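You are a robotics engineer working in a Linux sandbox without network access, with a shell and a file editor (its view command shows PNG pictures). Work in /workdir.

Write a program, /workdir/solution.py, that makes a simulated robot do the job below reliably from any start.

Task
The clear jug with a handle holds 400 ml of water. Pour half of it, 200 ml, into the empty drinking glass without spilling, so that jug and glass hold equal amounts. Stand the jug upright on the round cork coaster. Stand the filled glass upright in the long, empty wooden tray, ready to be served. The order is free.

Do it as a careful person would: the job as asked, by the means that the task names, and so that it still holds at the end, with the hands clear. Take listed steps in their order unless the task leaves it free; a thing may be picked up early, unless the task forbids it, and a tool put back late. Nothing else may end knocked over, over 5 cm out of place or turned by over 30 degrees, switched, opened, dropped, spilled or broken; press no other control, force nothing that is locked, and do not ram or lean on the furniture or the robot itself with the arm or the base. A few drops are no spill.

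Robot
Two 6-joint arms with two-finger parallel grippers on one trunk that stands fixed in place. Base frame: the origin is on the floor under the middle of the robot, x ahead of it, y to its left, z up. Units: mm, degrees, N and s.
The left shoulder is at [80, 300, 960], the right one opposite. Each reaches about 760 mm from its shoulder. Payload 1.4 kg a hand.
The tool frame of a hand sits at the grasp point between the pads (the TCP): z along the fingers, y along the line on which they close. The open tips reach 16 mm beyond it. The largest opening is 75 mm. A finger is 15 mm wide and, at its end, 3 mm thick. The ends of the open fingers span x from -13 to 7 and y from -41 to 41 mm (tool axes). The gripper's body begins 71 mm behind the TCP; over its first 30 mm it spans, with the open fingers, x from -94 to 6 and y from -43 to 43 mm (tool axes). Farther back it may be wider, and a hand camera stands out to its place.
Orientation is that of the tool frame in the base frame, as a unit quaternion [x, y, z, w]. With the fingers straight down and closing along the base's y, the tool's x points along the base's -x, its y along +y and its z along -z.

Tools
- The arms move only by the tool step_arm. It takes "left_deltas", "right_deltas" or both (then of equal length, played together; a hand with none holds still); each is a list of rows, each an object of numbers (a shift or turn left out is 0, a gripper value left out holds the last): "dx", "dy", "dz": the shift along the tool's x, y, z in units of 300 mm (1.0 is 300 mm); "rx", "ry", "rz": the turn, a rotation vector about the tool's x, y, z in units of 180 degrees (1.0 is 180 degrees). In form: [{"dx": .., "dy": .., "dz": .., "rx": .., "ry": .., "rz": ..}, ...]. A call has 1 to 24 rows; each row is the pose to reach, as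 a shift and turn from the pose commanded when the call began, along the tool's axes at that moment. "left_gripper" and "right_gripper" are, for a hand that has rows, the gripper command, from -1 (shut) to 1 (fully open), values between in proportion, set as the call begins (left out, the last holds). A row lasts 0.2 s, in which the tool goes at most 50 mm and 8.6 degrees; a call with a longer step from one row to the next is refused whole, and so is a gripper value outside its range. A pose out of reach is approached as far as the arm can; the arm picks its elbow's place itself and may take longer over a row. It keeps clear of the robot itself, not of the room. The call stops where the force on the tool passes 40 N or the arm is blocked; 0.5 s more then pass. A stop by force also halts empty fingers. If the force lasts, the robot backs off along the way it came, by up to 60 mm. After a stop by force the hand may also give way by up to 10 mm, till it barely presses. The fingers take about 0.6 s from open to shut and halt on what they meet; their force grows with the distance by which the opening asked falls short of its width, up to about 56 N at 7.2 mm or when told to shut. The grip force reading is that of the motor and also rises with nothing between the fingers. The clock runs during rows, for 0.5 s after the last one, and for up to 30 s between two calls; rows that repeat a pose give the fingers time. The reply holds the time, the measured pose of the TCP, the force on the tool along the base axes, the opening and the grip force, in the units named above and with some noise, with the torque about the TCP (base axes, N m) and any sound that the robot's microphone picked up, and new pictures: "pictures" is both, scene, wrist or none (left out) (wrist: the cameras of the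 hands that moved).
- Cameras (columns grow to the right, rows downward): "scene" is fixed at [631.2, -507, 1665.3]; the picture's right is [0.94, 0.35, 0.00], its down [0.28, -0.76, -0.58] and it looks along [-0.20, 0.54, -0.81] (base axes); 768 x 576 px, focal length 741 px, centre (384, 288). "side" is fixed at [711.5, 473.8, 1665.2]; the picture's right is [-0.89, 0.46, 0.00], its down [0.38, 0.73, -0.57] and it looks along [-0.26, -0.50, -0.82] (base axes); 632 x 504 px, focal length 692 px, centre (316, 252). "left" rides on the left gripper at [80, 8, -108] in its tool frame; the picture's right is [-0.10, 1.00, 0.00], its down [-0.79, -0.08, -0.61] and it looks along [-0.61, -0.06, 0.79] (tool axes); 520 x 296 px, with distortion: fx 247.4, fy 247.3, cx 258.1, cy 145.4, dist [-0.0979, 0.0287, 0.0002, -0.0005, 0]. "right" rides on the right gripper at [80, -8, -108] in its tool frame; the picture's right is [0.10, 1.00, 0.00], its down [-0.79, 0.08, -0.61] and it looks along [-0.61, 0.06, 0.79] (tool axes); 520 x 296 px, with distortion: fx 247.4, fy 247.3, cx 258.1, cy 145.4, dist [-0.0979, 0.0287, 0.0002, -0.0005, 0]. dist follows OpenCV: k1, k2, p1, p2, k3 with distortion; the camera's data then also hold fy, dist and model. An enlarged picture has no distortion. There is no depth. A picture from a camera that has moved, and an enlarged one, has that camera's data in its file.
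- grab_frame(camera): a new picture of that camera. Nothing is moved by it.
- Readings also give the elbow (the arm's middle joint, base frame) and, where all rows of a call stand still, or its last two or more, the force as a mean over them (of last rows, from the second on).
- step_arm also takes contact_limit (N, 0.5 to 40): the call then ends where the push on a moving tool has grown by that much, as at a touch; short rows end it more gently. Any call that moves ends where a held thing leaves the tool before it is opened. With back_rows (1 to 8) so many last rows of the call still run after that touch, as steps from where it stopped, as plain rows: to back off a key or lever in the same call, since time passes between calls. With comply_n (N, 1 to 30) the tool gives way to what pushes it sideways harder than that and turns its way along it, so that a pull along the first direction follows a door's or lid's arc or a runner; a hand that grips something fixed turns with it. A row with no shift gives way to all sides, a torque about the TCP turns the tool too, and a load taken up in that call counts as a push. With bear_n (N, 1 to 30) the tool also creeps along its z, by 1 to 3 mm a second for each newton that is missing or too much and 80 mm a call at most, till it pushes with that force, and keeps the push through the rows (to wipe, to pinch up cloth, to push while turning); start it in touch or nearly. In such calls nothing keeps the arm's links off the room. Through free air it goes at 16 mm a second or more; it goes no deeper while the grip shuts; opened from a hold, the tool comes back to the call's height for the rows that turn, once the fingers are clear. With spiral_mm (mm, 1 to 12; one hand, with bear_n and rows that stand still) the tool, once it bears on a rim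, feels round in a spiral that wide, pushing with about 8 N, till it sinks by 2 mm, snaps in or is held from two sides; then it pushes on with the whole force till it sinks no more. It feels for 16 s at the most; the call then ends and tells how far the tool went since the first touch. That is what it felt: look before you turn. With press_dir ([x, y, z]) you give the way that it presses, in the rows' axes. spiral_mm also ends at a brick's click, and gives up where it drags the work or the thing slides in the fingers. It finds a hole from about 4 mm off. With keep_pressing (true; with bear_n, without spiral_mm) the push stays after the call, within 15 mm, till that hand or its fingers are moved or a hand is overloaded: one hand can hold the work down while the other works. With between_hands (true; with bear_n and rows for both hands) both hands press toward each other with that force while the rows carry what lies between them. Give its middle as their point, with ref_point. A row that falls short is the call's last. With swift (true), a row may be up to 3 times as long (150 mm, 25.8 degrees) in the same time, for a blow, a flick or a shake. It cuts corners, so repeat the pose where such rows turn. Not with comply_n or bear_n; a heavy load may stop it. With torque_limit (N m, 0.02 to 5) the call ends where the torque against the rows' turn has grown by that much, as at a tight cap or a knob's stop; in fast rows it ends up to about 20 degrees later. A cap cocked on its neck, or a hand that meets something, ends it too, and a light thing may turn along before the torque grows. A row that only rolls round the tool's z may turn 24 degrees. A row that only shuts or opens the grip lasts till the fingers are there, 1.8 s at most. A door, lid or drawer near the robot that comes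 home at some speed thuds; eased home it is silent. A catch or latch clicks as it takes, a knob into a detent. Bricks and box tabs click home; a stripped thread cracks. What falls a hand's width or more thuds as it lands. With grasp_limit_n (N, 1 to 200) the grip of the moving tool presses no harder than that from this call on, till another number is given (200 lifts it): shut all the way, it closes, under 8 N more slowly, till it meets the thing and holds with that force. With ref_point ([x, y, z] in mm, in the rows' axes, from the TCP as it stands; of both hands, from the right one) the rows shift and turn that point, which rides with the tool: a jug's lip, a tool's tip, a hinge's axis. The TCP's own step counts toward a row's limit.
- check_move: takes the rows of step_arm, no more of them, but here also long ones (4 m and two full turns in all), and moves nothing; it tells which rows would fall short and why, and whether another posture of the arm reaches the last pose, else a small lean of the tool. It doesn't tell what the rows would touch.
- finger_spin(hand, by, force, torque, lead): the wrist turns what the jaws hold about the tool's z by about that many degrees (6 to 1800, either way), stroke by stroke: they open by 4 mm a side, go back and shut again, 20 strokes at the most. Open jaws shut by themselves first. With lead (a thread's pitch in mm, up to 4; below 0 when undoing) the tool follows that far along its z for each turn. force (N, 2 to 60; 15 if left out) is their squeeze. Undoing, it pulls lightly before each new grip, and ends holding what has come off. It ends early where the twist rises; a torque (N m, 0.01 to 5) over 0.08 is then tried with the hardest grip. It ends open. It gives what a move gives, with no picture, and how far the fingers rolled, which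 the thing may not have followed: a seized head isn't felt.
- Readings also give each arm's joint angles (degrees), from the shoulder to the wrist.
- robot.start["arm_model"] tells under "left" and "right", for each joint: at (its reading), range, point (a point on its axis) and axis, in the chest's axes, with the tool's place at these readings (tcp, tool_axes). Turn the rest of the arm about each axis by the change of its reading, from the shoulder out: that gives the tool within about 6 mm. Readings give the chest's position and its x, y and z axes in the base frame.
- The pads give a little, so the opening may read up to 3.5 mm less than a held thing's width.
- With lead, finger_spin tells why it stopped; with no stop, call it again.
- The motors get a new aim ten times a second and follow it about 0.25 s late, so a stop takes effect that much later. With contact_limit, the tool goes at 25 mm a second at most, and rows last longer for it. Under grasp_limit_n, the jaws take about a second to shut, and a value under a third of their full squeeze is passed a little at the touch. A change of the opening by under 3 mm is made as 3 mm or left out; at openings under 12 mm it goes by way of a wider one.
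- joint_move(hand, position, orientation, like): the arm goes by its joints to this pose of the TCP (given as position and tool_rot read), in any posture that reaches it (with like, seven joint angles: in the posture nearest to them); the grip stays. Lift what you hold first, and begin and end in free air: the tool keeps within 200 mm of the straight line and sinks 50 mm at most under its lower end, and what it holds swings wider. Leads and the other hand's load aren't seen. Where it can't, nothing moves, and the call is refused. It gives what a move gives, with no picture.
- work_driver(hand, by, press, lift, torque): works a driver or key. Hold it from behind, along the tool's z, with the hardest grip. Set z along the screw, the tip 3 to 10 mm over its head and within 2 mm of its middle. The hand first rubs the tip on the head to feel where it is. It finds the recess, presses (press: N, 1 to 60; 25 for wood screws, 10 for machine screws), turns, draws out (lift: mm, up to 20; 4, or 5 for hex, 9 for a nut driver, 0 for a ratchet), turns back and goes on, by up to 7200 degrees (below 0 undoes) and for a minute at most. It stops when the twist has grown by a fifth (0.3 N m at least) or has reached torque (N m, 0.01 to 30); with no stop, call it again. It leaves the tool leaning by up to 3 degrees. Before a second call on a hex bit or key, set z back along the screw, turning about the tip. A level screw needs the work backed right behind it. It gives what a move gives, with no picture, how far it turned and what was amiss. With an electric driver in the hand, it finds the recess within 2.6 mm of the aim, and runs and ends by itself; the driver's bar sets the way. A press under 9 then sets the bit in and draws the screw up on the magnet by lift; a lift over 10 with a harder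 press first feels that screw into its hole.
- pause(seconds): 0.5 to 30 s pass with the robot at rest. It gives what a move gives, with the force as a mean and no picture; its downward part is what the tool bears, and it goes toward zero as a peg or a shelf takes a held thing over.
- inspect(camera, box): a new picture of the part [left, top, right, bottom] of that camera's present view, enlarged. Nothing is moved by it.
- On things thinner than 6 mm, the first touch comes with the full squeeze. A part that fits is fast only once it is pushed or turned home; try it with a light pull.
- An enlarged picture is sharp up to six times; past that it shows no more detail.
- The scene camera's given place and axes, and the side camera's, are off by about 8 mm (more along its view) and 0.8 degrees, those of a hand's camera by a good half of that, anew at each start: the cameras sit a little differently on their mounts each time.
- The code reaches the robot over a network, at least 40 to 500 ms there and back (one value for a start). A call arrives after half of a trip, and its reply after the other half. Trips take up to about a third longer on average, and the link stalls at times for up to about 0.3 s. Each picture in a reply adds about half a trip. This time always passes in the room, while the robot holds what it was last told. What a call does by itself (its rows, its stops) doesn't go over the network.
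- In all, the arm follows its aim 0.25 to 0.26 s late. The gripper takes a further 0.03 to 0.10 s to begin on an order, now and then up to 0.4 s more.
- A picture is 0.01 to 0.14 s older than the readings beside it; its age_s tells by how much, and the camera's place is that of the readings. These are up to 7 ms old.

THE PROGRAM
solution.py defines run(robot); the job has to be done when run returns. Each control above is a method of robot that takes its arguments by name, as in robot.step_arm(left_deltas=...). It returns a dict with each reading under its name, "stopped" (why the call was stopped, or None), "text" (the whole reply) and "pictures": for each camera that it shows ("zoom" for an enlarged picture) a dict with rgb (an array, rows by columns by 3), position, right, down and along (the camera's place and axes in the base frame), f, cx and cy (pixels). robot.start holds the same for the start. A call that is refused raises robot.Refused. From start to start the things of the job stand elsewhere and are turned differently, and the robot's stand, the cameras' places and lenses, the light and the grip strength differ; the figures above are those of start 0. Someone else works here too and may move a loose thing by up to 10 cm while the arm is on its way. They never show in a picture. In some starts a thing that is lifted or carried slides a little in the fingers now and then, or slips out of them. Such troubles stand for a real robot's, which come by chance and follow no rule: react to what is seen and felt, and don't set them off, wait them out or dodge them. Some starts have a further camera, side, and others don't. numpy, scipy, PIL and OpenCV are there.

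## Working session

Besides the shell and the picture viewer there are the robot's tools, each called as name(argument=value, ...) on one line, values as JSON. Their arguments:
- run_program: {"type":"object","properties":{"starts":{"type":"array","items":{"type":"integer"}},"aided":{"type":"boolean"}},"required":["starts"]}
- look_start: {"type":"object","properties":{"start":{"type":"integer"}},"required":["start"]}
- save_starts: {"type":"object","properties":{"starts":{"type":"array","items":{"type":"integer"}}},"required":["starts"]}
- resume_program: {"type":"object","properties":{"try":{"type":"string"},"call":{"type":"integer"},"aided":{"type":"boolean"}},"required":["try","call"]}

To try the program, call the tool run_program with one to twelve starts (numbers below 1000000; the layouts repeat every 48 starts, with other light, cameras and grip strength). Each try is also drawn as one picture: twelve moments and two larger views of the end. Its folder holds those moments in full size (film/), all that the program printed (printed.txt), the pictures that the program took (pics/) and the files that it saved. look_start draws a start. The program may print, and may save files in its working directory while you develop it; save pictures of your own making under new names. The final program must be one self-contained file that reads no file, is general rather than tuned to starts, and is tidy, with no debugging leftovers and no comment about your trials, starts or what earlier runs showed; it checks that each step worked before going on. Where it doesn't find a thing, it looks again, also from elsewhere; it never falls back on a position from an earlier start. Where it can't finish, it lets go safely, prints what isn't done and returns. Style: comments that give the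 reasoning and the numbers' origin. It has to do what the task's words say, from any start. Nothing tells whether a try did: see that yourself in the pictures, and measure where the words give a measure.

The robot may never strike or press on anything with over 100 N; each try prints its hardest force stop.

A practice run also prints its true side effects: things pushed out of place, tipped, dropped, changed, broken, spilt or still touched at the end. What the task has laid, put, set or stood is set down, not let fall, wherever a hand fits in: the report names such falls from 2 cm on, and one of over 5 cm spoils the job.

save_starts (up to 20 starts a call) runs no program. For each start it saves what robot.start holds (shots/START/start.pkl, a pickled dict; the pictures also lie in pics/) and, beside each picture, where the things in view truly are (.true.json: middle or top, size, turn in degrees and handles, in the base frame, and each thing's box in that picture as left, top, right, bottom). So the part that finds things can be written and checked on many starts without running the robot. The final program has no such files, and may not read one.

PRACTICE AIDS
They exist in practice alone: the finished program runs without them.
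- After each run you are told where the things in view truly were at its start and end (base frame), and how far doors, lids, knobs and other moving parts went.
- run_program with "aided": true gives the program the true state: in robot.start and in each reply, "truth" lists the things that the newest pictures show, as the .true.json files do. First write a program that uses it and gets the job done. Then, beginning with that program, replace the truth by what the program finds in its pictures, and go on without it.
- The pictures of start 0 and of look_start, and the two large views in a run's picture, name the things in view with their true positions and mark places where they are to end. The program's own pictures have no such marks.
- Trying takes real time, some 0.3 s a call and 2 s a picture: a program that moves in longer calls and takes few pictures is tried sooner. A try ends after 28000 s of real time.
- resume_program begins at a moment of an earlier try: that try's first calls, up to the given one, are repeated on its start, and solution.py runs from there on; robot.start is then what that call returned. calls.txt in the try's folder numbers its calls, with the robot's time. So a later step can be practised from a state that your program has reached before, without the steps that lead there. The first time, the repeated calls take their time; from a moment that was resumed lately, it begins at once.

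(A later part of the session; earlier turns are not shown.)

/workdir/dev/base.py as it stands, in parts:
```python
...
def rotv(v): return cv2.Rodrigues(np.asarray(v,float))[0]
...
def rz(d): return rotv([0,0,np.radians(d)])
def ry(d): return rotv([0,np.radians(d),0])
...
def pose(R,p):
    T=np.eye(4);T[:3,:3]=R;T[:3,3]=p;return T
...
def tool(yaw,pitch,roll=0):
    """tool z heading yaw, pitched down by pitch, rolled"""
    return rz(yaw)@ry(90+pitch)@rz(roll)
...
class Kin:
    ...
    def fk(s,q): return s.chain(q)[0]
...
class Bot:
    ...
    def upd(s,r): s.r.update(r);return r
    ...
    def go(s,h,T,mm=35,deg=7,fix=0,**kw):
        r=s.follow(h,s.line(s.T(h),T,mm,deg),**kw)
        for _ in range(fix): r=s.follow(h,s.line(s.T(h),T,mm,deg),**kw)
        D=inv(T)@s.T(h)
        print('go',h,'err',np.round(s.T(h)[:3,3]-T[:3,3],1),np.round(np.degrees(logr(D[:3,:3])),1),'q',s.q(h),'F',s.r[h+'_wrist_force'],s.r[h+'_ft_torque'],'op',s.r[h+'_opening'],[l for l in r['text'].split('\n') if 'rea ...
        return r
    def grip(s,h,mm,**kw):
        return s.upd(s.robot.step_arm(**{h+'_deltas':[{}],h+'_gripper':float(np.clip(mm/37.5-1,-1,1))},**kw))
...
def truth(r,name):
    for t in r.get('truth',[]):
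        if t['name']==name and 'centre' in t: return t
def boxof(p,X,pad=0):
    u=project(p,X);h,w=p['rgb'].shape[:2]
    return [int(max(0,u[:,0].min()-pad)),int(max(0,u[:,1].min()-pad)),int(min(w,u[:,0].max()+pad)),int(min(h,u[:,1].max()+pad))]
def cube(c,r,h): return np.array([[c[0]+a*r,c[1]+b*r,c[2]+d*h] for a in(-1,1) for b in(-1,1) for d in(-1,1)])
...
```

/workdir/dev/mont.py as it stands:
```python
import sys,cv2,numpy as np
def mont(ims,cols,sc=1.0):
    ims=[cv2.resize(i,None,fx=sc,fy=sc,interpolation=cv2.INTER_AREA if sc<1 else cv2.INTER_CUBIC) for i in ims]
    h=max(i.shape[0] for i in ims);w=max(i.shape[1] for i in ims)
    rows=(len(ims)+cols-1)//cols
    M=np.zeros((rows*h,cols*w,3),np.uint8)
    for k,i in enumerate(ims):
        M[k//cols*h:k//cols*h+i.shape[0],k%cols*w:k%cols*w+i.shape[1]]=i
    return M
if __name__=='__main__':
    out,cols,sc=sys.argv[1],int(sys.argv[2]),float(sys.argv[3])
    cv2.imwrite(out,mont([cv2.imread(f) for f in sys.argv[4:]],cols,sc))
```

View /workdir/view/m1.png

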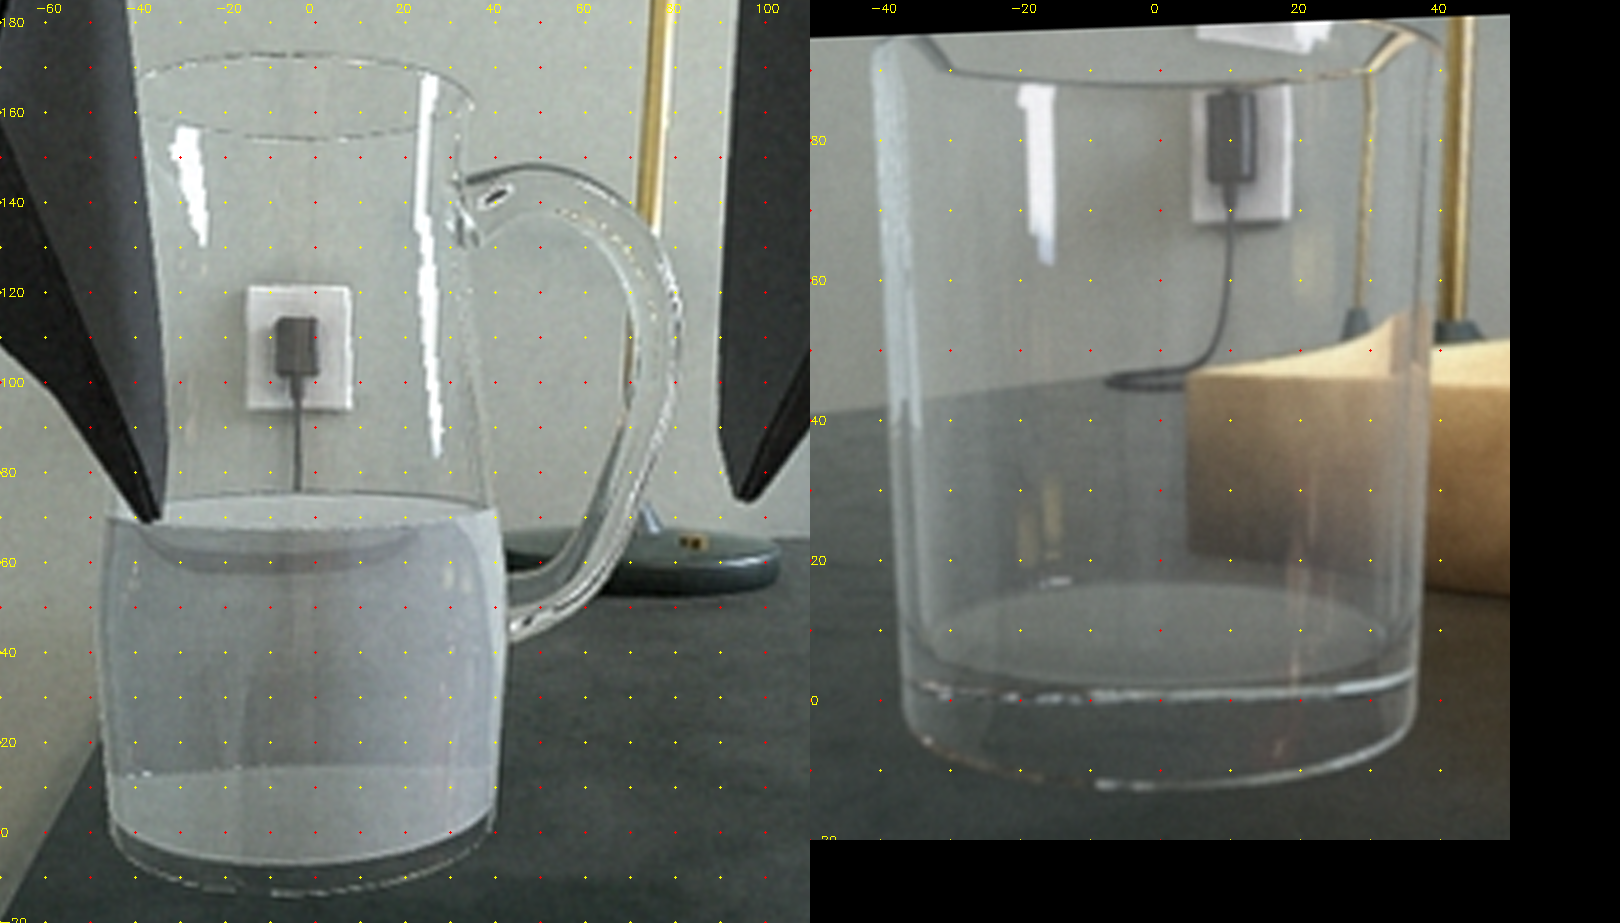

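```bash
cd /workdir; cat > dev/e2.py <<'E'
def snap(b,tag,cams=('scene',),r=110):
    out=[]
    for cam in cams:
        p=b.robot.start['pictures'][cam]
        x=b.robot.inspect(camera=cam,box=boxof(p,cube(b.focus,r,r)))
        J=truth(x,'water jug')
    if J: print(tag,'jug',J['centre'],'yaw',J['yaw'],'tilt',J['tilt'],J['foot_top_z'],'tcp',b.r['right_position'],'op',b.r['right_opening'],b.r['right_gripper_force'])
    return J
def run(robot):
    b=Bot(robot);h='right'
    J=truth(robot.start,'water jug');yaw=J['yaw']
    hd=rz(yaw)[:,0];O=np.array([*J['centre'][:2],750])-17.5*hd
    b.focus=np.array(J['centre'])+[0,0,30]
    if abs(yaw)<120:
        R=tool(yaw-90*np.sign(yaw),30);P=O+80*hd+[0,0,108]+8*R[:,2];op=36
    else:
        R=tool(yaw+180,40);P=O+80*hd+[0,0,112]+18*R[:,2];op=60
    b.grip(h,op)
    b.go(h,pose(R,P-70*R[:,2]+[0,0,20]))
    b.go(h,pose(R,P-50*R[:,2]),fix=1)
    b.go(h,pose(R,P),mm=10,fix=1)
    robot.grab_frame(camera=h)
    snap(b,'at')
    b.grip(h,0);snap(b,'shut');robot.grab_frame(camera=h)
    b.go(h,pose(R,P+[0,0,40]),mm=8)
    snap(b,'lift',('scene','side'));robot.grab_frame(camera=h)
    b.upd(robot.pause(seconds=5));snap(b,'wait');print(b.r['right_mean force'],b.r['right_ft_torque'])
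    b.go(h,pose(R,P+[0,0,60]),mm=8)
    ax=np.cross(hd,[0,0,1])
    for a in (20,40,50,0):
        b.go(h,pose(rotv(ax*np.radians(a))@R,P+[0,0,60+a]),deg=3,mm=10)
        snap(b,'tilt%d'%a)
    robot.grab_frame(camera=h)
    b.go(h,pose(R,P+[0,0,3]),mm=5)
    snap(b,'down')
    b.grip(h,op);snap(b,'open')
    b.go(h,pose(R,P-60*R[:,2]),mm=10)
E
cat dev/base.py dev/e2.py > solution.py
```

```text
(no output)
```

run_program(starts=[17,8], aided=true)

```text
start 17: the program ran to its end; ended at 34 s after 32 calls; force stops 0; side effects: none; picture: runs/005_start17/film.png
truly, at the start (base frame, mm): water jug middle [607.0, -222.0, 834.0], turned 95.0 degrees; tumbler middle [472.0, 74.0, 796.0], turned 171.0 degrees; coaster top [392.0, -106.0, 756.0], turned -113.0 degrees; string tray top [691.0, 91.0, 754.0], turned 1.0 degrees; practice notebook middle [470.0, 300.0, 758.0], turned -84.0 degrees; pencil middle [440.0, 415.0, 756.0], turned 7.0 degrees; coaster middle [392.0, -106.0, 753.0], turned -113.0 degrees; mahogany ukulele middle [477.0, 720.0, 789.0], turned -26.0 degrees; computer mouse middle [730.0, 245.0, 771.0], turned -80.0 degrees; string tray middle [691.0, 91.0, 770.0], turned 1.0 degrees; desk pad middle [594.0, 604.0, 751.0], turned -90.0 degrees; desk lamp arm middle [677.0, 305.0, 1181.0], turned to 0.1 degrees (shut -25.0, open 30.0); mahogany ukulele a string middle [496.0, 719.0, 818.0], slid to 0.0 (shut 0.0, open 3.0); keyboard middle [755.0, 515.0, 765.0], turned -86.0 degrees; mahogany ukulele e string middle [486.0, 724.0, 818.0], slid to 0.0 (shut 0.0, open 3.0); mahogany ukulele c string middle [476.0, 729.0, 818.0], slid to 0.0 (shut 0.0, open 3.0)
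truly, at the end (base frame, mm): water jug middle [598.0, -229.0, 834.0], turned 86.0 degrees; tumbler middle [472.0, 74.0, 796.0], turned 171.0 degrees; coaster top [392.0, -106.0, 756.0], turned -113.0 degrees; string tray top [691.0, 91.0, 754.0], turned 1.0 degrees; practice notebook middle [470.0, 300.0, 758.0], turned -84.0 degrees; pencil middle [440.0, 415.0, 756.0], turned 7.0 degrees; coaster middle [392.0, -106.0, 753.0], turned -113.0 degrees; string tray middle [691.0, 91.0, 770.0], turned 1.0 degrees; mahogany ukulele middle [477.0, 720.0, 789.0], turned -26.0 degrees; computer mouse middle [730.0, 245.0, 771.0], turned -80.0 degrees; desk pad middle [594.0, 604.0, 751.0], turned -90.0 degrees; desk lamp button middle [910.0, -40.0, 773.0], slid to -0.0 (shut 0.0, open 3.0); desk lamp arm middle [677.0, 305.0, 1181.0], turned to 0.1 degrees (shut -25.0, open 30.0); mahogany ukulele a string middle [496.0, 719.0, 818.0], slid to 0.0 (shut 0.0, open 3.0); desk lamp middle [960.0, -60.0, 940.0], turned -90.0 degrees; keyboard middle [755.0, 515.0, 765.0], turned -86.0 degrees
truly, parts that move: desk lamp arm turns from -25 (shut) to 30 (open) degrees: 0.1 at the start, 0.1 to 0.1 on the way, 0.1 at the end; mahogany ukulele a string slides from 0 (shut) to 3 (open) mm: 0 at the start, 0 to 0 on the way, 0 at the end; mahogany ukulele e string slides from 0 (shut) to 3 (open) mm: 0 at the start, 0 to 0 on the way, 0 at the end; mahogany ukulele c string slides from 0 (shut) to 3 (open) mm: 0 at the start, 0 to 0 on the way, 0 at the end; desk lamp button slides from 0 (shut) to 3 (open) mm: -0 at the start, -0 to -0 on the way, -0 at the end
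 27.7 114.2 -21.5 101.4   6.3] F [-3.1, -1.3, 1.7] [-0.01, 0.01, -0.03] op 36.0 []
go right err [-0.4  0.2 -1.4] [-0.1  0.1 -0.2] q [ 17.   38.4 103.4 -21.1 100.2   5.9] F [-5.8, -0.4, 2.3] [0.02, -0.02, -0.02] op 36.0 []
at jug [612.0, -216.0, 834.0] yaw 85.0 tilt 0 [750.0, 918.0] tcp [608.1, -158.9, 852.6] op 36.0 0.1
shut jug [613.0, -217.0, 834.0] yaw 85.0 tilt 0 [750.0, 918.0] tcp [608.2, -157.9, 852.2] op 11.0 52.7
go right err [-11.3  -1.9 -37.8] [-0.1  5.   0.2] q [ 16.8  36.5 101.5 -12.4  99.5   7. ] F [4.2, 2.6, -8.3] [0.31, -0.28, 0.03] op 11.0 []
lift jug [605.0, -220.0, 835.0] yaw 88.0 tilt 2 [749.0, 922.0] tcp [597.2, -161.0, 856.2] op 11.0 53.2
wait jug [605.0, -220.0, 836.0] yaw 88.0 tilt 2 [749.0, 922.0] tcp [597.0, -161.2, 856.1] op 10.7 52.8
[1.64, 0.76, -7.56] [0.36, -0.31, 0.02]
STOP stopped in row 3 (right hand): the held thing left the tool; the commanded pose is now the measured one
go right err [  1.7  -3.6 -12.5] [0.6 0.1 0. ] q [ 16.8  32.7  99.8 -11.8 100.9   6. ] F [0.4, 0.4, -2.1] [-0.02, 0.09, 0.03] op 0.0 []
go right err [ 0.5  1.  -7.6] [ 0.4  0.6 -0.3] q [ 11.9  29.7 100.3 -11.2  86.4  20.5] F [7.1, 2.7, -1.9] [-0.06, 0.02, -0.08] op 0.0 []
tilt20 jug [609.0, -216.0, 834.0] yaw 77.0 tilt 0 [750.0, 918.0] tcp [609.0, -158.1, 926.4] op 0.0 41.1
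go right err [-1.2 -0.3  0.8] [0.2 0.4 0.1] q [  6.9  28.1 102.6 -16.5  72.9  36.8] F [3.9, 1.7, -2.6] [-0.11, -0.02, -0.02] op 0.0 []
tilt40 jug [609.0, -216.0, 834.0] yaw 77.0 tilt 0 [750.0, 918.0] tcp [607.3, -159.4, 954.8] op 0.0 41.0
go right err [ 0.9 -0.7  8.4] [-0.6 -1.1 -0.5] q [  4.9  28.1 104.4 -23.4  67.7  45.9] F [4.1, 1.5, -1.4] [-0.12, -0.01, -0.06] op 0.0 []
tilt50 jug [609.0, -216.0, 834.0] yaw 77.0 tilt 0 [750.0, 918.0] tcp [609.4, -159.8, 972.4] op 0.0 40.6
go right err [-3.  -1.5  1.5] [-0.5 -0.1  1. ] q [ 16.6  30.4 100.2 -10.3  99.6   6.8] F [-5.2, -1.5, -0.1] [0.07, -0.02, 0.08] op 0.0 []
tilt0 jug [609.0, -216.0, 834.0] yaw 77.0 tilt 0 [750.0, 918.0] tcp [605.5, -160.6, 915.5] op 0.0 40.7
go right err [10.6  8.2 21. ] [-1.2 -3.5  0.3] q [ 17.3  37.1 101.9 -22.   99.8   5.9] F [-3.5, -1.7, 3.8] [0.06, -0.05, 0.03] op 0.0 []
down jug [610.0, -215.0, 834.0] yaw 75.0 tilt 0 [750.0, 918.0] tcp [619.1, -150.9, 878.0] op 0.0 41.0
open jug [609.0, -222.0, 834.0] yaw 74.0 tilt 0 [750.0, 918.0] tcp [618.2, -141.7, 879.3] op 35.7 0.1
go right err [ -6.1  -9.4 -21.8] [ 1.8  3.8 -1. ] q [ 18.   27.4 116.1 -18.8 102.5   6.5] F [4.2, 2.3, -2.7] [0.03, -0.08, 0.05] op 36.0 []

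start 8: the program ran to its end; ended at 37 s after 32 calls; force stops 0; side effects: none; picture: runs/005_start8/film.png
truly, at the start (base frame, mm): water jug middle [596.0, -255.0, 834.0], turned 170.0 degrees; tumbler middle [369.0, 53.0, 796.0], turned 78.0 degrees; coaster top [418.0, -205.0, 756.0], turned 156.0 degrees; string tray top [650.0, 7.0, 754.0], turned 178.0 degrees; practice notebook middle [470.0, 300.0, 758.0], turned -84.0 degrees; coaster middle [418.0, -205.0, 753.0], turned 156.0 degrees; pencil middle [440.0, 415.0, 756.0], turned 7.0 degrees; mahogany ukulele middle [477.0, 720.0, 789.0], turned -26.0 degrees; computer mouse middle [730.0, 245.0, 771.0], turned -80.0 degrees; desk pad middle [594.0, 604.0, 751.0], turned -90.0 degrees; desk lamp arm middle [677.0, 305.0, 1181.0], turned to 0.1 degrees (shut -25.0, open 30.0); string tray middle [650.0, 7.0, 770.0], turned 178.0 degrees; mahogany ukulele a string middle [496.0, 719.0, 818.0], slid to 0.0 (shut 0.0, open 3.0); mahogany ukulele e string middle [486.0, 724.0, 818.0], slid to 0.0 (shut 0.0, open 3.0); keyboard middle [755.0, 515.0, 765.0], turned -86.0 degrees; mahogany ukulele c string middle [476.0, 729.0, 818.0], slid to 0.0 (shut 0.0, open 3.0)
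truly, at the end (base frame, mm): water jug middle [587.0, -258.0, 834.0], turned 167.0 degrees; tumbler middle [369.0, 53.0, 796.0], turned 78.0 degrees; coaster top [418.0, -205.0, 756.0], turned 156.0 degrees; string tray top [650.0, 7.0, 754.0], turned 178.0 degrees; practice notebook middle [470.0, 300.0, 758.0], turned -84.0 degrees; pencil middle [440.0, 415.0, 756.0], turned 7.0 degrees; coaster middle [418.0, -205.0, 753.0], turned 156.0 degrees; string tray middle [650.0, 7.0, 770.0], turned 178.0 degrees; mahogany ukulele middle [477.0, 720.0, 789.0], turned -26.0 degrees; computer mouse middle [730.0, 245.0, 771.0], turned -80.0 degrees; desk pad middle [594.0, 604.0, 751.0], turned -90.0 degrees; desk lamp arm middle [677.0, 305.0, 1181.0], turned to 0.1 degrees (shut -25.0, open 30.0); mahogany ukulele a string middle [496.0, 719.0, 818.0], slid to 0.0 (shut 0.0, open 3.0); mahogany ukulele e string middle [486.0, 724.0, 818.0], slid to 0.0 (shut 0.0, open 3.0); keyboard middle [755.0, 515.0, 765.0], turned -86.0 degrees; mahogany ukulele c string middle [476.0, 729.0, 818.0], slid to 0.0 (shut 0.0, open 3.0)
truly, parts that move: desk lamp arm turns from -25 (shut) to 30 (open) degrees: 0.1 at the start, 0.1 to 0.1 on the way, 0.1 at the end; mahogany ukulele a string slides from 0 (shut) to 3 (open) mm: 0 at the start, 0 to 0 on the way, 0 at the end; mahogany ukulele e string slides from 0 (shut) to 3 (open) mm: 0 at the start, 0 to 0 on the way, 0 at the end; mahogany ukulele c string slides from 0 (shut) to 3 (open) mm: 0 at the start, 0 to 0 on the way, 0 at the end; desk lamp button slides from 0 (shut) to 3 (open) mm: -0 at the start, -0 to -0 on the way, -0 at the end
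] yaw 168.0 tilt 0 [750.0, 919.0] tcp [552.3, -246.9, 853.8] op 15.0 53.3
go right err [-10.2  -1.1 -27.2] [ 0.3  3.3 -0.9] q [ 10.2  24.9 111.8  -1.5 104.9  13.3] F [1.8, -0.6, -7.0] [-0.01, -0.24, 0.05] op 15.2 []
lift jug [579.0, -258.0, 838.0] yaw 168.0 tilt 4 [749.0, 928.0] tcp [537.8, -247.6, 863.2] op 15.2 53.6
wait jug [579.0, -258.0, 838.0] yaw 168.0 tilt 4 [749.0, 928.0] tcp [537.5, -247.7, 863.3] op 15.2 53.0
[1.72, -0.13, -6.71] [0.0, -0.18, 0.04]
go right err [-31.   -2.8 -35.7] [ 1.1  8.8 -2. ] q [ 10.2  22.1 109.6   9.1 104.5  13.7] F [0.2, -0.5, -11.0] [0.11, 0.23, -0.01] op 15.2 []
go right err [-7.4  0.7 19.7] [-0.3 -1.5  0.1] q [ 8.2 28.7 78.1 42.9 99.2 15.7] F [-10.0, -1.7, -11.8] [0.04, 0.29, 0.0] op 15.2 []
tilt20 jug [573.0, -252.0, 910.0] yaw 168.0 tilt 19 [808.0, 1013.0] tcp [540.6, -245.8, 950.1] op 15.2 52.5
go right err [7.4 0.6 7.5] [-0.4 -5.6  0.6] q [ 6.1 60.5 17.1 87.3 93.9 16.1] F [4.7, 0.7, -5.8] [-0.05, 0.49, 0.02] op 15.2 ["right hand out of reach, approached as far as the arm can: row 8 (row 8: the arm can't take that pose from this posture; short by 4.0 mm and 5.0 degrees)"]
tilt40 jug [593.0, -248.0, 926.0] yaw 168.0 tilt 32 [817.0, 1034.0] tcp [555.4, -245.9, 957.9] op 15.2 53.1
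go right err [ 12.9   0.9 -13.4] [ -0.4 -15.7   0.5] q [ 6.1 61.4 18.  85.4 93.9 16.1] F [8.2, 2.1, -8.1] [-0.01, 0.35, 0.04] op 15.2 ["right hand out of reach, approached as far as the arm can: row 2 (row 2: the arm can't take that pose from this posture; short by 2.0 mm and 5.0 degrees)"]
tilt50 jug [579.0, -250.0, 892.0] yaw 167.0 tilt 36 [782.0, 1001.0] tcp [560.9, -245.6, 947.0] op 15.2 52.7
STOP stopped in row 12 (right hand): the arm was blocked; the commanded pose is now the measured one
go right err [-31.8  -4.8 -30.2] [ 0.3  6.8 -1.4] q [  9.8  20.2 112.1   6.3 103.7  13.3] F [-7.1, -3.2, -5.4] [0.03, -0.08, -0.07] op 15.2 []
tilt0 jug [548.0, -263.0, 843.0] yaw 168.0 tilt 9 [747.0, 938.0] tcp [516.2, -251.3, 880.2] op 15.2 53.0
go right err [ 0.3 -0.5  5.6] [ 0.4  1.3 -0.5] q [ 10.2  26.8 111.5  -5.  105.3  13.2] F [-2.9, -1.5, 0.9] [-0.05, 0.12, -0.04] op 15.2 []
down jug [591.0, -258.0, 836.0] yaw 167.0 tilt 2 [749.0, 923.0] tcp [548.3, -247.0, 859.0] op 15.2 53.3
open jug [587.0, -258.0, 834.0] yaw 167.0 tilt 0 [750.0, 918.0] tcp [547.8, -247.2, 858.8] op 59.6 0.1
go right err [21.1  3.5 11.6] [-0.3  0.1 -0.2] q [ 1.250e+01  1.740e+01  1.149e+02 -1.000e-01  1.068e+02  1.470e+01] F [4.3, 0.5, -0.7] [-0.01, 0.05, 0.06] op 59.6 []
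```

```bash
cd /workdir; head -8 runs/005_start17/printed.txt | cut -c1-200; head -8 runs/005_start8/printed.txt | cut -c1-200; ls runs/005_start17/pics/*.png | xargs -n1 basename | tr '\n' ' '; cd runs/005_start17/pics; python3 - <<'E'
import sys,glob,cv2;sys.path.insert(0,'/workdir/dev')
from mont import mont
r=sorted(glob.glob('*_right.png'))[1:4];z=sorted(glob.glob('*_zoom.png'))[:4]
ims=[cv2.imread(f)[::-1,::-1] for f in r]
a=mont(ims,3);b=mont([cv2.resize(cv2.imread(f),(520,390)) for f in z[1:]],3)
import numpy as np
cv2.imwrite('/workdir/view/m1.png',np.vstack([a,b]))
E
```

```text
go right err [ 0.9 -0.6  5.9] [-0.2 -0.2  0.6] q [ 18.5  20.  116.2 -15.8 101.4   7.4] F [0.5, -0.3, 3.6] [-0.02, 0.13, 0.06] op 36.0 []
go right err [1.4 0.7 0.6] [-0.1 -0.3 -0.4] q [ 18.3  27.7 114.2 -21.5 101.4   6.3] F [-3.1, -1.3, 1.7] [-0.01, 0.01, -0.03] op 36.0 []
go right err [-0.4  0.2 -1.4] [-0.1  0.1 -0.2] q [ 17.   38.4 103.4 -21.1 100.2   5.9] F [-5.8, -0.4, 2.3] [0.02, -0.02, -0.02] op 36.0 []
at jug [612.0, -216.0, 834.0] yaw 85.0 tilt 0 [750.0, 918.0] tcp [608.1, -158.9, 852.6] op 36.0 0.1
shut jug [613.0, -217.0, 834.0] yaw 85.0 tilt 0 [750.0, 918.0] tcp [608.2, -157.9, 852.2] op 11.0 52.7
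go right err [-11.3  -1.9 -37.8] [-0.1  5.   0.2] q [ 16.8  36.5 101.5 -12.4  99.5   7. ] F [4.2, 2.6, -8.3] [0.31, -0.28, 0.03] op 11.0 []
lift jug [605.0, -220.0, 835.0] yaw 88.0 tilt 2 [749.0, 922.0] tcp [597.2, -161.0, 856.2] op 11.0 53.2
wait jug [605.0, -220.0, 836.0] yaw 88.0 tilt 2 [749.0, 922.0] tcp [597.0, -161.2, 856.1] op 10.7 52.8
go right err [-0.  -0.8 -3.9] [-0.2  0.8 -0.4] q [ 13.   11.  120.    2.1 107.   15.1] F [1.5, -1.0, -1.6] [0.02, 0.02, 0.08] op 60.0 []
go right err [-0.7 -0.8 -0.4] [ 0.3 -0.2  0. ] q [ 12.4  16.7 121.   -5.6 107.2  14.8] F [-1.5, 0.2, 1.0] [0.11, -0.09, -0.03] op 60.0 []
go right err [ 1.3 -0.7  0.7] [-0.4  0.2  0.1] q [ 10.   27.5 113.5  -9.2 104.8  13.2] F [-5.6, -0.1, 1.4] [-0.02, 0.0, -0.04] op 60.0 []
at jug [596.0, -255.0, 834.0] yaw 170.0 tilt 0 [750.0, 918.0] tcp [549.3, -247.2, 851.1] op 60.0 0.1
shut jug [596.0, -256.0, 834.0] yaw 168.0 tilt 0 [750.0, 919.0] tcp [552.3, -246.9, 853.8] op 15.0 53.3
go right err [-10.2  -1.1 -27.2] [ 0.3  3.3 -0.9] q [ 10.2  24.9 111.8  -1.5 104.9  13.3] F [1.8, -0.6, -7.0] [-0.01, -0.24, 0.05] op 15.2 []
lift jug [579.0, -258.0, 838.0] yaw 168.0 tilt 4 [749.0, 928.0] tcp [537.8, -247.6, 863.2] op 15.2 53.6
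wait jug [579.0, -258.0, 838.0] yaw 168.0 tilt 4 [749.0, 928.0] tcp [537.5, -247.7, 863.3] op 15.2 53.0
000_left.png 000_right.png 000_scene.png 000_side.png 008_right.png 009_zoom.png 011_zoom.png 012_right.png 015_zoom.png 016_zoom.png 017_right.png 020_zoom.png 023_zoom.png 026_zoom.png 028_zoom.png 031_zoom.png 032_right.png 034_zoom.png 036_zoom.png 
```

View /workdir/view/m1.png

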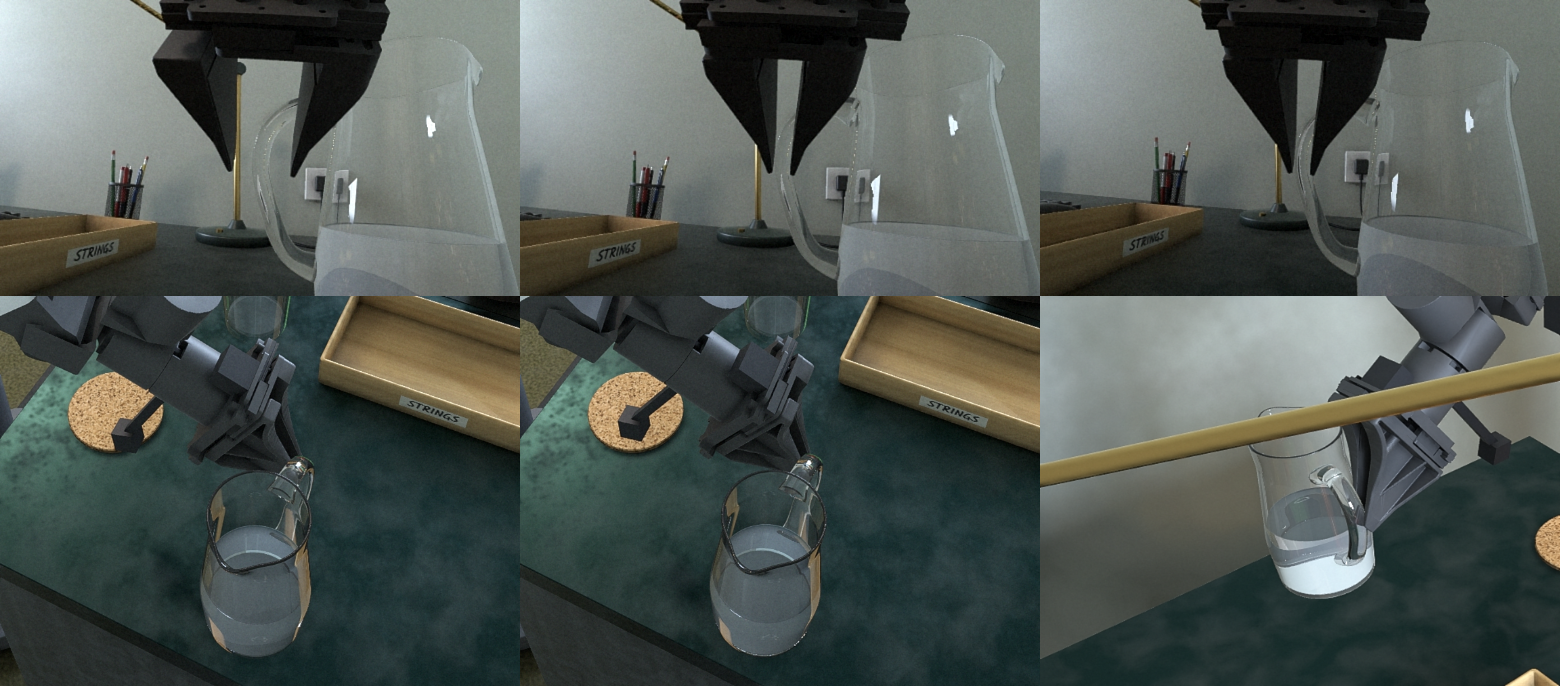

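```bash
cd /workdir; cat > dev/aik.py <<'E'
import sys;sys.path.insert(0,'dev')
from base import *
st=pickle.load(open('shots/0/start.pkl','rb'))
K={h:Kin(st,h) for h in('left','right')}
# vectorised closed-form IK: returns joint readings (deg) and reach slack (mm)
def aik(h,T):
    T=np.asarray(T);R=T[...,:3,:3];p=T[...,:3,3]
    sg=1 if h=='right' else -1
    W=p-R[...,0]*44.3-R[...,2]*166.5-np.array([60,-300*sg,0])
    yaw=np.arctan2(W[...,1],W[...,0]);c,s=np.cos(yaw),np.sin(yaw)
    rad=np.stack([c,s,0*c],-1);tan=np.stack([-s,c,0*c],-1)
    z=R[...,2];zr=(z*rad).sum(-1);zt=(z*tan).sum(-1);zz=z[...,2]
    q6=np.arcsin(np.clip(zt,-1,1));pit=np.arctan2(-zz,zr)
    f=rad*np.cos(pit)[...,None]-np.array([0,0,1])*np.sin(pit)[...,None]
    x0=-rad*np.sin(pit)[...,None]-np.array([0,0,1])*np.cos(pit)[...,None]
    y0=np.cross(z,x0)
    q7=np.arctan2((R[...,0]*y0).sum(-1),(R[...,0]*x0).sum(-1))
    r5=np.hypot(W[...,0],W[...,1])-20-74*np.cos(pit);z5=W[...,2]-960+74*np.sin(pit)
    d=np.hypot(r5,z5);a,b=264,252.2
    e=np.arccos(np.clip((d*d-a*a-b*b)/(2*a*b),-1,1))
    up=np.arctan2(z5,r5)+np.arctan2(b*np.sin(e),a+b*np.cos(e))
    q2=90-np.degrees(up);q4=np.degrees(e)+13.75;q5=np.degrees(pit)-(q2+q4-90)
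    return np.stack([sg*np.degrees(yaw),q2,q4,q5,90-sg*np.degrees(q6),sg*np.degrees(q7)],-1),a+b-d
LIM=K['right'].lim
def marg(h,T):
    q,sl=aik(h,T);m=np.minimum(q-LIM[:,0],LIM[:,1]-q).min(-1)
    return np.minimum(m,sl/2)
if __name__=='__main__':
  for h in K:
    for q in (K[h].q0,[20,40,100,-20,120,30],[-30,10,70,50,40,-80]):
        print(h,np.round(q,1),np.round(aik(h,K[h].fk(q))[0],1))
E
python3 dev/aik.py
```

```text
left [-0.2 26.7 93.1 59.9 90.4 -0.3] [-0.2 26.8 93.  60.  90.4 -0.2]
left [ 20  40 100 -20 120  30] [ 20.  40. 100. -20. 120.  30.]
left [-30  10  70  50  40 -80] [-30.   10.   70.   50.1  40.  -80. ]
right [-0.3 26.7 93.4 60.  90.4 -0.2] [-0.3 26.8 93.3 60.  90.4 -0.2]
right [ 20  40 100 -20 120  30] [ 20.  40. 100. -20. 120.  30.]
right [-30  10  70  50  40 -80] [-30.   10.   70.   50.1  40.  -80. ]
```

```bash
cd /workdir; cat > dev/ws2.py <<'E'
from aik import *
def grasp(p0): R=tool(180,p0);return pose(R,np.array([80,0,112])+16*R[:,2])
def jugpose(G,psi,tilt):
    R=rz(psi+180)@ry(-tilt);lip=np.array([G[0],G[1],842+22])-15*rz(psi)[:,0]
    p=lip-R@[-52,0,167];low=p[2]-43*np.sin(np.radians(tilt))
    p[2]+=max(0,775-low)
    return pose(R,p)
for p0 in(0,15,30):
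    g=grasp(p0);print('pour p0',p0,' best psi:margin; cols y=-200..150')
    for x in range(300,701,50):
        row=[]
        for y in range(-200,151,50):
            best=max((marg('right',[jugpose((x,y),psi,t)@g for t in range(0,86,12)]).min(),psi) for psi in range(-180,180,10))
            row.append('%4d:%3d'%(best[1],best[0]))
        print(x,' '.join(row))
for p0 in(0,15,30):
  g=grasp(p0);print('grasp p0',p0,'spout headings with margin>8')
  for h in('right','left'):
    for J in[(300,-35),(300,-150),(350,-240),(430,-110),(450,-260),(470,-80),(550,-170),(640,-230),(560,-20)]:
        ok=[psi for psi in range(-180,180,10) if marg(h,pose(rz(psi+180),[*J,760])@g)>8]
        s='';
        for a in ok:
            if a-10 not in ok: s+=' %d'%a
            if a+10 not in ok: s+='..%d'%a
        print(h[0],J,s,end=' | ')
    print()
E
python3 dev/ws2.py
```

```text
pour p0 0  best psi:margin; cols y=-200..150
300 -160:-108 -150:-108 -140:-108   20:-44   90:-14  100: -3   10:  0   30: -3
350 -160:-108   50:-69   60:-45   10:-25   90: -4   10: -3   10: -1   70:-11
400  -10:-41   60:-19  -10:-11   80: -4   90: -1   90:  0   70: -9   50:-14
450   50:-15  -20: -7  -20: -1   80:  0   80:  0   20: -9   50:-12   50:-28
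500   60:  0  -30:  0  -20:  1   60: -4   20:-12   40:-13   40:-28   50:-44
550   50: -1   50: -5   40:-12   20:-11   30:-19   40:-31   40:-45   40:-60
600   20:-11   20:-13   20:-19   20:-28   30:-38   30:-50   40:-63   40:-77
650   10:-30   10:-34   20:-41   20:-49   30:-58   30:-69   30:-82   40:-95
700   10:-52   10:-56   20:-62   20:-70   30:-79   30:-89   30:-101   40:-114
pour p0 15  best psi:margin; cols y=-200..150
300    0:-29   20:  3   70:  7   10:  6  100:  5    0:  0  120:-10    0:-18
350  -10:  7   60:  7   70:  6   90:  5  100:  1  -10: -5  120:-19   60:-24
400   60:  6   70:  5  -20:  4  -20:  0  -20: -5  -20:-19   90:-21   50:-37
450   60:  2  -30:  0  -30: -2  -30: -8  -30:-18   90:-20   50:-35   50:-52
500   70: -5   80: -9   90:-19   90:-19   30:-23   40:-37   40:-51   50:-68
550  -50:-19  -50:-18    0:-22   30:-31   30:-42   40:-55   40:-69   40:-84
600   10:-31   20:-36   20:-43   20:-52   30:-62   30:-74   40:-87   40:-102
650   10:-53   10:-58   20:-65   20:-73   30:-83   30:-94   30:-107   40:-120
700   10:-76   10:-81   20:-87   20:-94   30:-104   30:-114   30:-126   40:-139
pour p0 30  best psi:margin; cols y=-200..150
300  -10:  0  -10:  1   90:  2  -10:  1  -10:  0  -10: -5  130:-18  -10:-20
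350  -30:  2   80:  2   90:  1  -20:  0  -20: -3  -20:-11  -20:-20  -20:-28
400  -40:  1  -40:  0  -30: -2  -30: -4  -30:-10  120:-20  120:-26  130:-41
450   80:  0   90: -2  100: -4  -40:-13  110:-21  120:-24  -30:-39  -30:-55
500  -60: -8   90:-16  100:-20  100:-21  110:-27  -40:-40  120:-55  -30:-72
550  -60:-21   90:-20  100:-25  -50:-35  110:-45  -40:-59  120:-72  120:-88
600   90:-33  -60:-40  100:-46  100:-56  -50:-65  110:-78  -40:-92  120:-105
650   90:-56   90:-63  -60:-68  100:-77  -50:-87  -50:-97  110:-112  120:-125
700   90:-79   90:-85  -60:-91  -60:-97  -50:-109  110:-117  -50:-129  -40:-145
grasp p0 0 spout headings with margin>8
r (300, -35)  | r (300, -150)  | r (350, -240)  | r (430, -110)  | r (450, -260)  | r (470, -80)  | r (550, -170)  | r (640, -230)  -50..-20 30..60 | r (560, -20)  -20..0 60..80 | 
l (300, -35)  | l (300, -150)  -110..-110 -10..-10 | l (350, -240)  -120..-10 | l (430, -110)  -100..-90 -10..0 | l (450, -260)  -110..0 | l (470, -80)  -90..-80 -10..10 | l (550, -170)  -100..10 | l (640, -230)  -70..-20 | l (560, -20)  -90..-60 -10..20 | 
grasp p0 15 spout headings with margin>8
r (300, -35)  -10..10 80..100 | r (300, -150)  -10..-10 70..70 | r (350, -240)  -30..-30 50..60 | r (430, -110)  -30..10 40..90 | r (450, -260)  -50..-20 30..60 | r (470, -80)  -30..90 | r (550, -170)  -50..80 | r (640, -230)  -50..70 | r (560, -20)  -30..90 | 
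l (300, -35)  -110..-70 -40..0 | l (300, -150)  -130..0 | l (350, -240)  -120..0 | l (430, -110)  -110..20 | l (450, -260)  -100..-10 | l (470, -80)  -110..20 | l (550, -170)  -90..0 | l (640, -230)  -60..-30 | l (560, -20)  -90..30 | 
grasp p0 30 spout headings with margin>8
r (300, -35)  -20..30 70..110 | r (300, -150)  -20..0 70..90 | r (350, -240)  -40..-20 40..70 | r (430, -110)  -40..100 | r (450, -260)  -60..70 | r (470, -80)  -40..100 | r (550, -170)  -50..80 | r (640, -230)  -50..70 | r (560, -20)  -30..90 | 
l (300, -35)  -120..10 | l (300, -150)  -130..10 | l (350, -240)  -120..-10 | l (430, -110)  -110..20 | l (450, -260)  -90..-20 | l (470, -80)  -110..20 | l (550, -170)  -80..0 | l (640, -230)  | l (560, -20)  -90..20 | 
```

```bash
cd /workdir; cat > dev/ws3.py <<'E'
from aik import *
def gx(p0): R=tool(180,p0);return pose(R,np.array([80,0,112])+16*R[:,2])
def gt(p0,s): R=tool(90*s,p0);return pose(R,np.array([77,0,95])+8*R[:,2])
def jugpose(G,psi,tilt,z=842):
    R=rz(psi+180)@ry(-tilt);lip=np.array([G[0],G[1],z+18])-15*rz(psi)[:,0]
    p=lip-R@[-52,0,167];low=p[2]-43*np.sin(np.radians(tilt))
    p[2]+=max(0,775-low)
    return pose(R,p)
for nm,g in(('X10',gx(10)),('X20',gx(20)),('T12+',gt(12,1)),('T12-',gt(12,-1))):
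    print('pour',nm,' best psi:margin; cols y=-200..150')
    for x in range(300,701,100 if nm[0]=='T' else 50):
        if nm[0]=='X' and x>520: break
        row=[]
        for y in range(-200,151,50):
            best=max((marg('right',[jugpose((x,y),psi,t)@g for t in range(40,81,10)]).min(),psi) for psi in range(-180,180,10))
            row.append('%4d:%3d'%(best[1],best[0]))
        print(x,' '.join(row))
for nm,g in(('X10',gx(10)),('X20',gx(20)),('T12+',gt(12,1)),('T12-',gt(12,-1))):
  print('place',nm)
  for h in('right','left'):
    for J in[(300,-35),(300,-150),(330,-240),(430,-110),(450,-260),(470,-80),(550,-170),(640,-230)]:
        m,psi=max((marg(h,pose(rz(psi+180),[*J,765])@g),psi) for psi in range(-180,180,5))
        print(h[0],J,'%d:%d'%(psi,m),end=' | ')
    print()
E
python3 dev/ws3.py
```

```text
pour X10  best psi:margin; cols y=-200..150
300  -20: 15   80: 15   10: 16   50: 15   50: 14   60: 11   60:  5   60: -5
350  -20: 16   30: 16   30: 15   40: 14   50: 11   50:  7   50:  0  110:-14
400   20: 15   20: 14   30: 13   40: 11   40:  7   50:  1  110:-15   50:-18
450   10: 13   20: 11   30:  9   30:  6   40:  0  110:-14   50:-16   50:-32
500   10:  8   20:  6   20:  2   30: -3   90:-14   40:-17   40:-32   50:-48
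pour X20  best psi:margin; cols y=-200..150
300   80: 13   90: 13  100: 13  -20: 12  -20: 10  -20:  5  130: -5  140:-16
350   80: 13  -40: 13  100: 12  -30: 10  -30:  6  -20: -1  130:-16   90:-21
400  -50: 12  -50: 11  -40:  9  -40:  6  -30:  0  -30:-17  -10:-18   50:-33
450   90:  8  -50:  6  -50:  3  110: -3  -40:-17  -20:-17   50:-31   50:-48
500   90:  0   90: -4   70:-16  -50:-17  -10:-20   40:-32   40:-47   50:-63
pour T12+  best psi:margin; cols y=-200..150
300  160: 12  170: 15 -180: 16 -180: 17 -170: 22 -170: 24 -170: 27 -170: 31
400  150: 17  160: 20  170: 22  170: 23 -180: 26 -180: 31 -180: 34  170: 35
500  150: 27  150: 27  160: 29  160: 32  160: 34  160: 36  150: 37  110: 39
600  140: 34  140: 36  140: 36  130: 36   90: 38  100: 39  100: 39  120: 27
700   70: 39   80: 39   80: 39  100: 35  100: 25  110: 14  110:  2  110:-11
pour T12-  best psi:margin; cols y=-200..150
300 -120: 11 -110: 13 -100: 17  -90: 18  -90: 20  -80: 24  -70: 26  -70: 33
400 -120: 18 -110: 19 -110: 21 -100: 24  -90: 26  -90: 29  -80: 34  -70: 36
500 -120: 26 -110: 26 -110: 30 -100: 31  -90: 33  -80: 35  -70: 37  -20: 39
600 -110: 34 -110: 35 -100: 36  -80: 36  -30: 39  -30: 39  -30: 39  -40: 27
700  -50: 39  -50: 39  -50: 39  -60: 35  -50: 25  -50: 14  -50:  1  -40:-11
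place X10
r (300, -35) 10:14 | r (300, -150) -10:8 | r (330, -240) -25:8 | r (430, -110) -10:23 | r (450, -260) 45:19 | r (470, -80) 65:28 | r (550, -170) 50:31 | r (640, -230) 40:38 | 
l (300, -35) -90:21 | l (300, -150) -25:30 | l (330, -240) -30:39 | l (430, -110) -15:34 | l (450, -260) -30:46 | l (470, -80) -10:34 | l (550, -170) -15:47 | l (640, -230) -40:21 | 
place X20
r (300, -35) 90:22 | r (300, -150) -10:18 | r (330, -240) -30:18 | r (430, -110) 65:30 | r (450, -260) 45:27 | r (470, -80) -5:35 | r (550, -170) 45:42 | r (640, -230) 30:51 | 
l (300, -35) -15:28 | l (300, -150) -30:41 | l (330, -240) -40:54 | l (430, -110) -75:49 | l (450, -260) -70:58 | l (470, -80) -70:49 | l (550, -170) -60:59 | l (640, -230) -40:12 | 
place T12+
r (300, -35) 170:30 | r (300, -150) 160:18 | r (330, -240) 140:18 | r (430, -110) 150:33 | r (450, -260) 130:31 | r (470, -80) 150:37 | r (550, -170) 135:40 | r (640, -230) 120:49 | 
l (300, -35) 70:32 | l (300, -150) 55:41 | l (330, -240) 45:49 | l (430, -110) 70:44 | l (450, -260) 10:45 | l (470, -80) 70:45 | l (550, -170) 20:47 | l (640, -230) 20:-6 | 
place T12-
r (300, -35) -75:29 | r (300, -150) -95:19 | r (330, -240) -115:18 | r (430, -110) -95:34 | r (450, -260) -115:31 | r (470, -80) -90:36 | r (550, -170) -105:41 | r (640, -230) -105:48 | 
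l (300, -35) -175:33 | l (300, -150) -180:42 | l (330, -240) -170:48 | l (430, -110) -165:45 | l (450, -260) -120:45 | l (470, -80) -160:45 | l (550, -170) -105:46 | l (640, -230) -105:-6 | 
```

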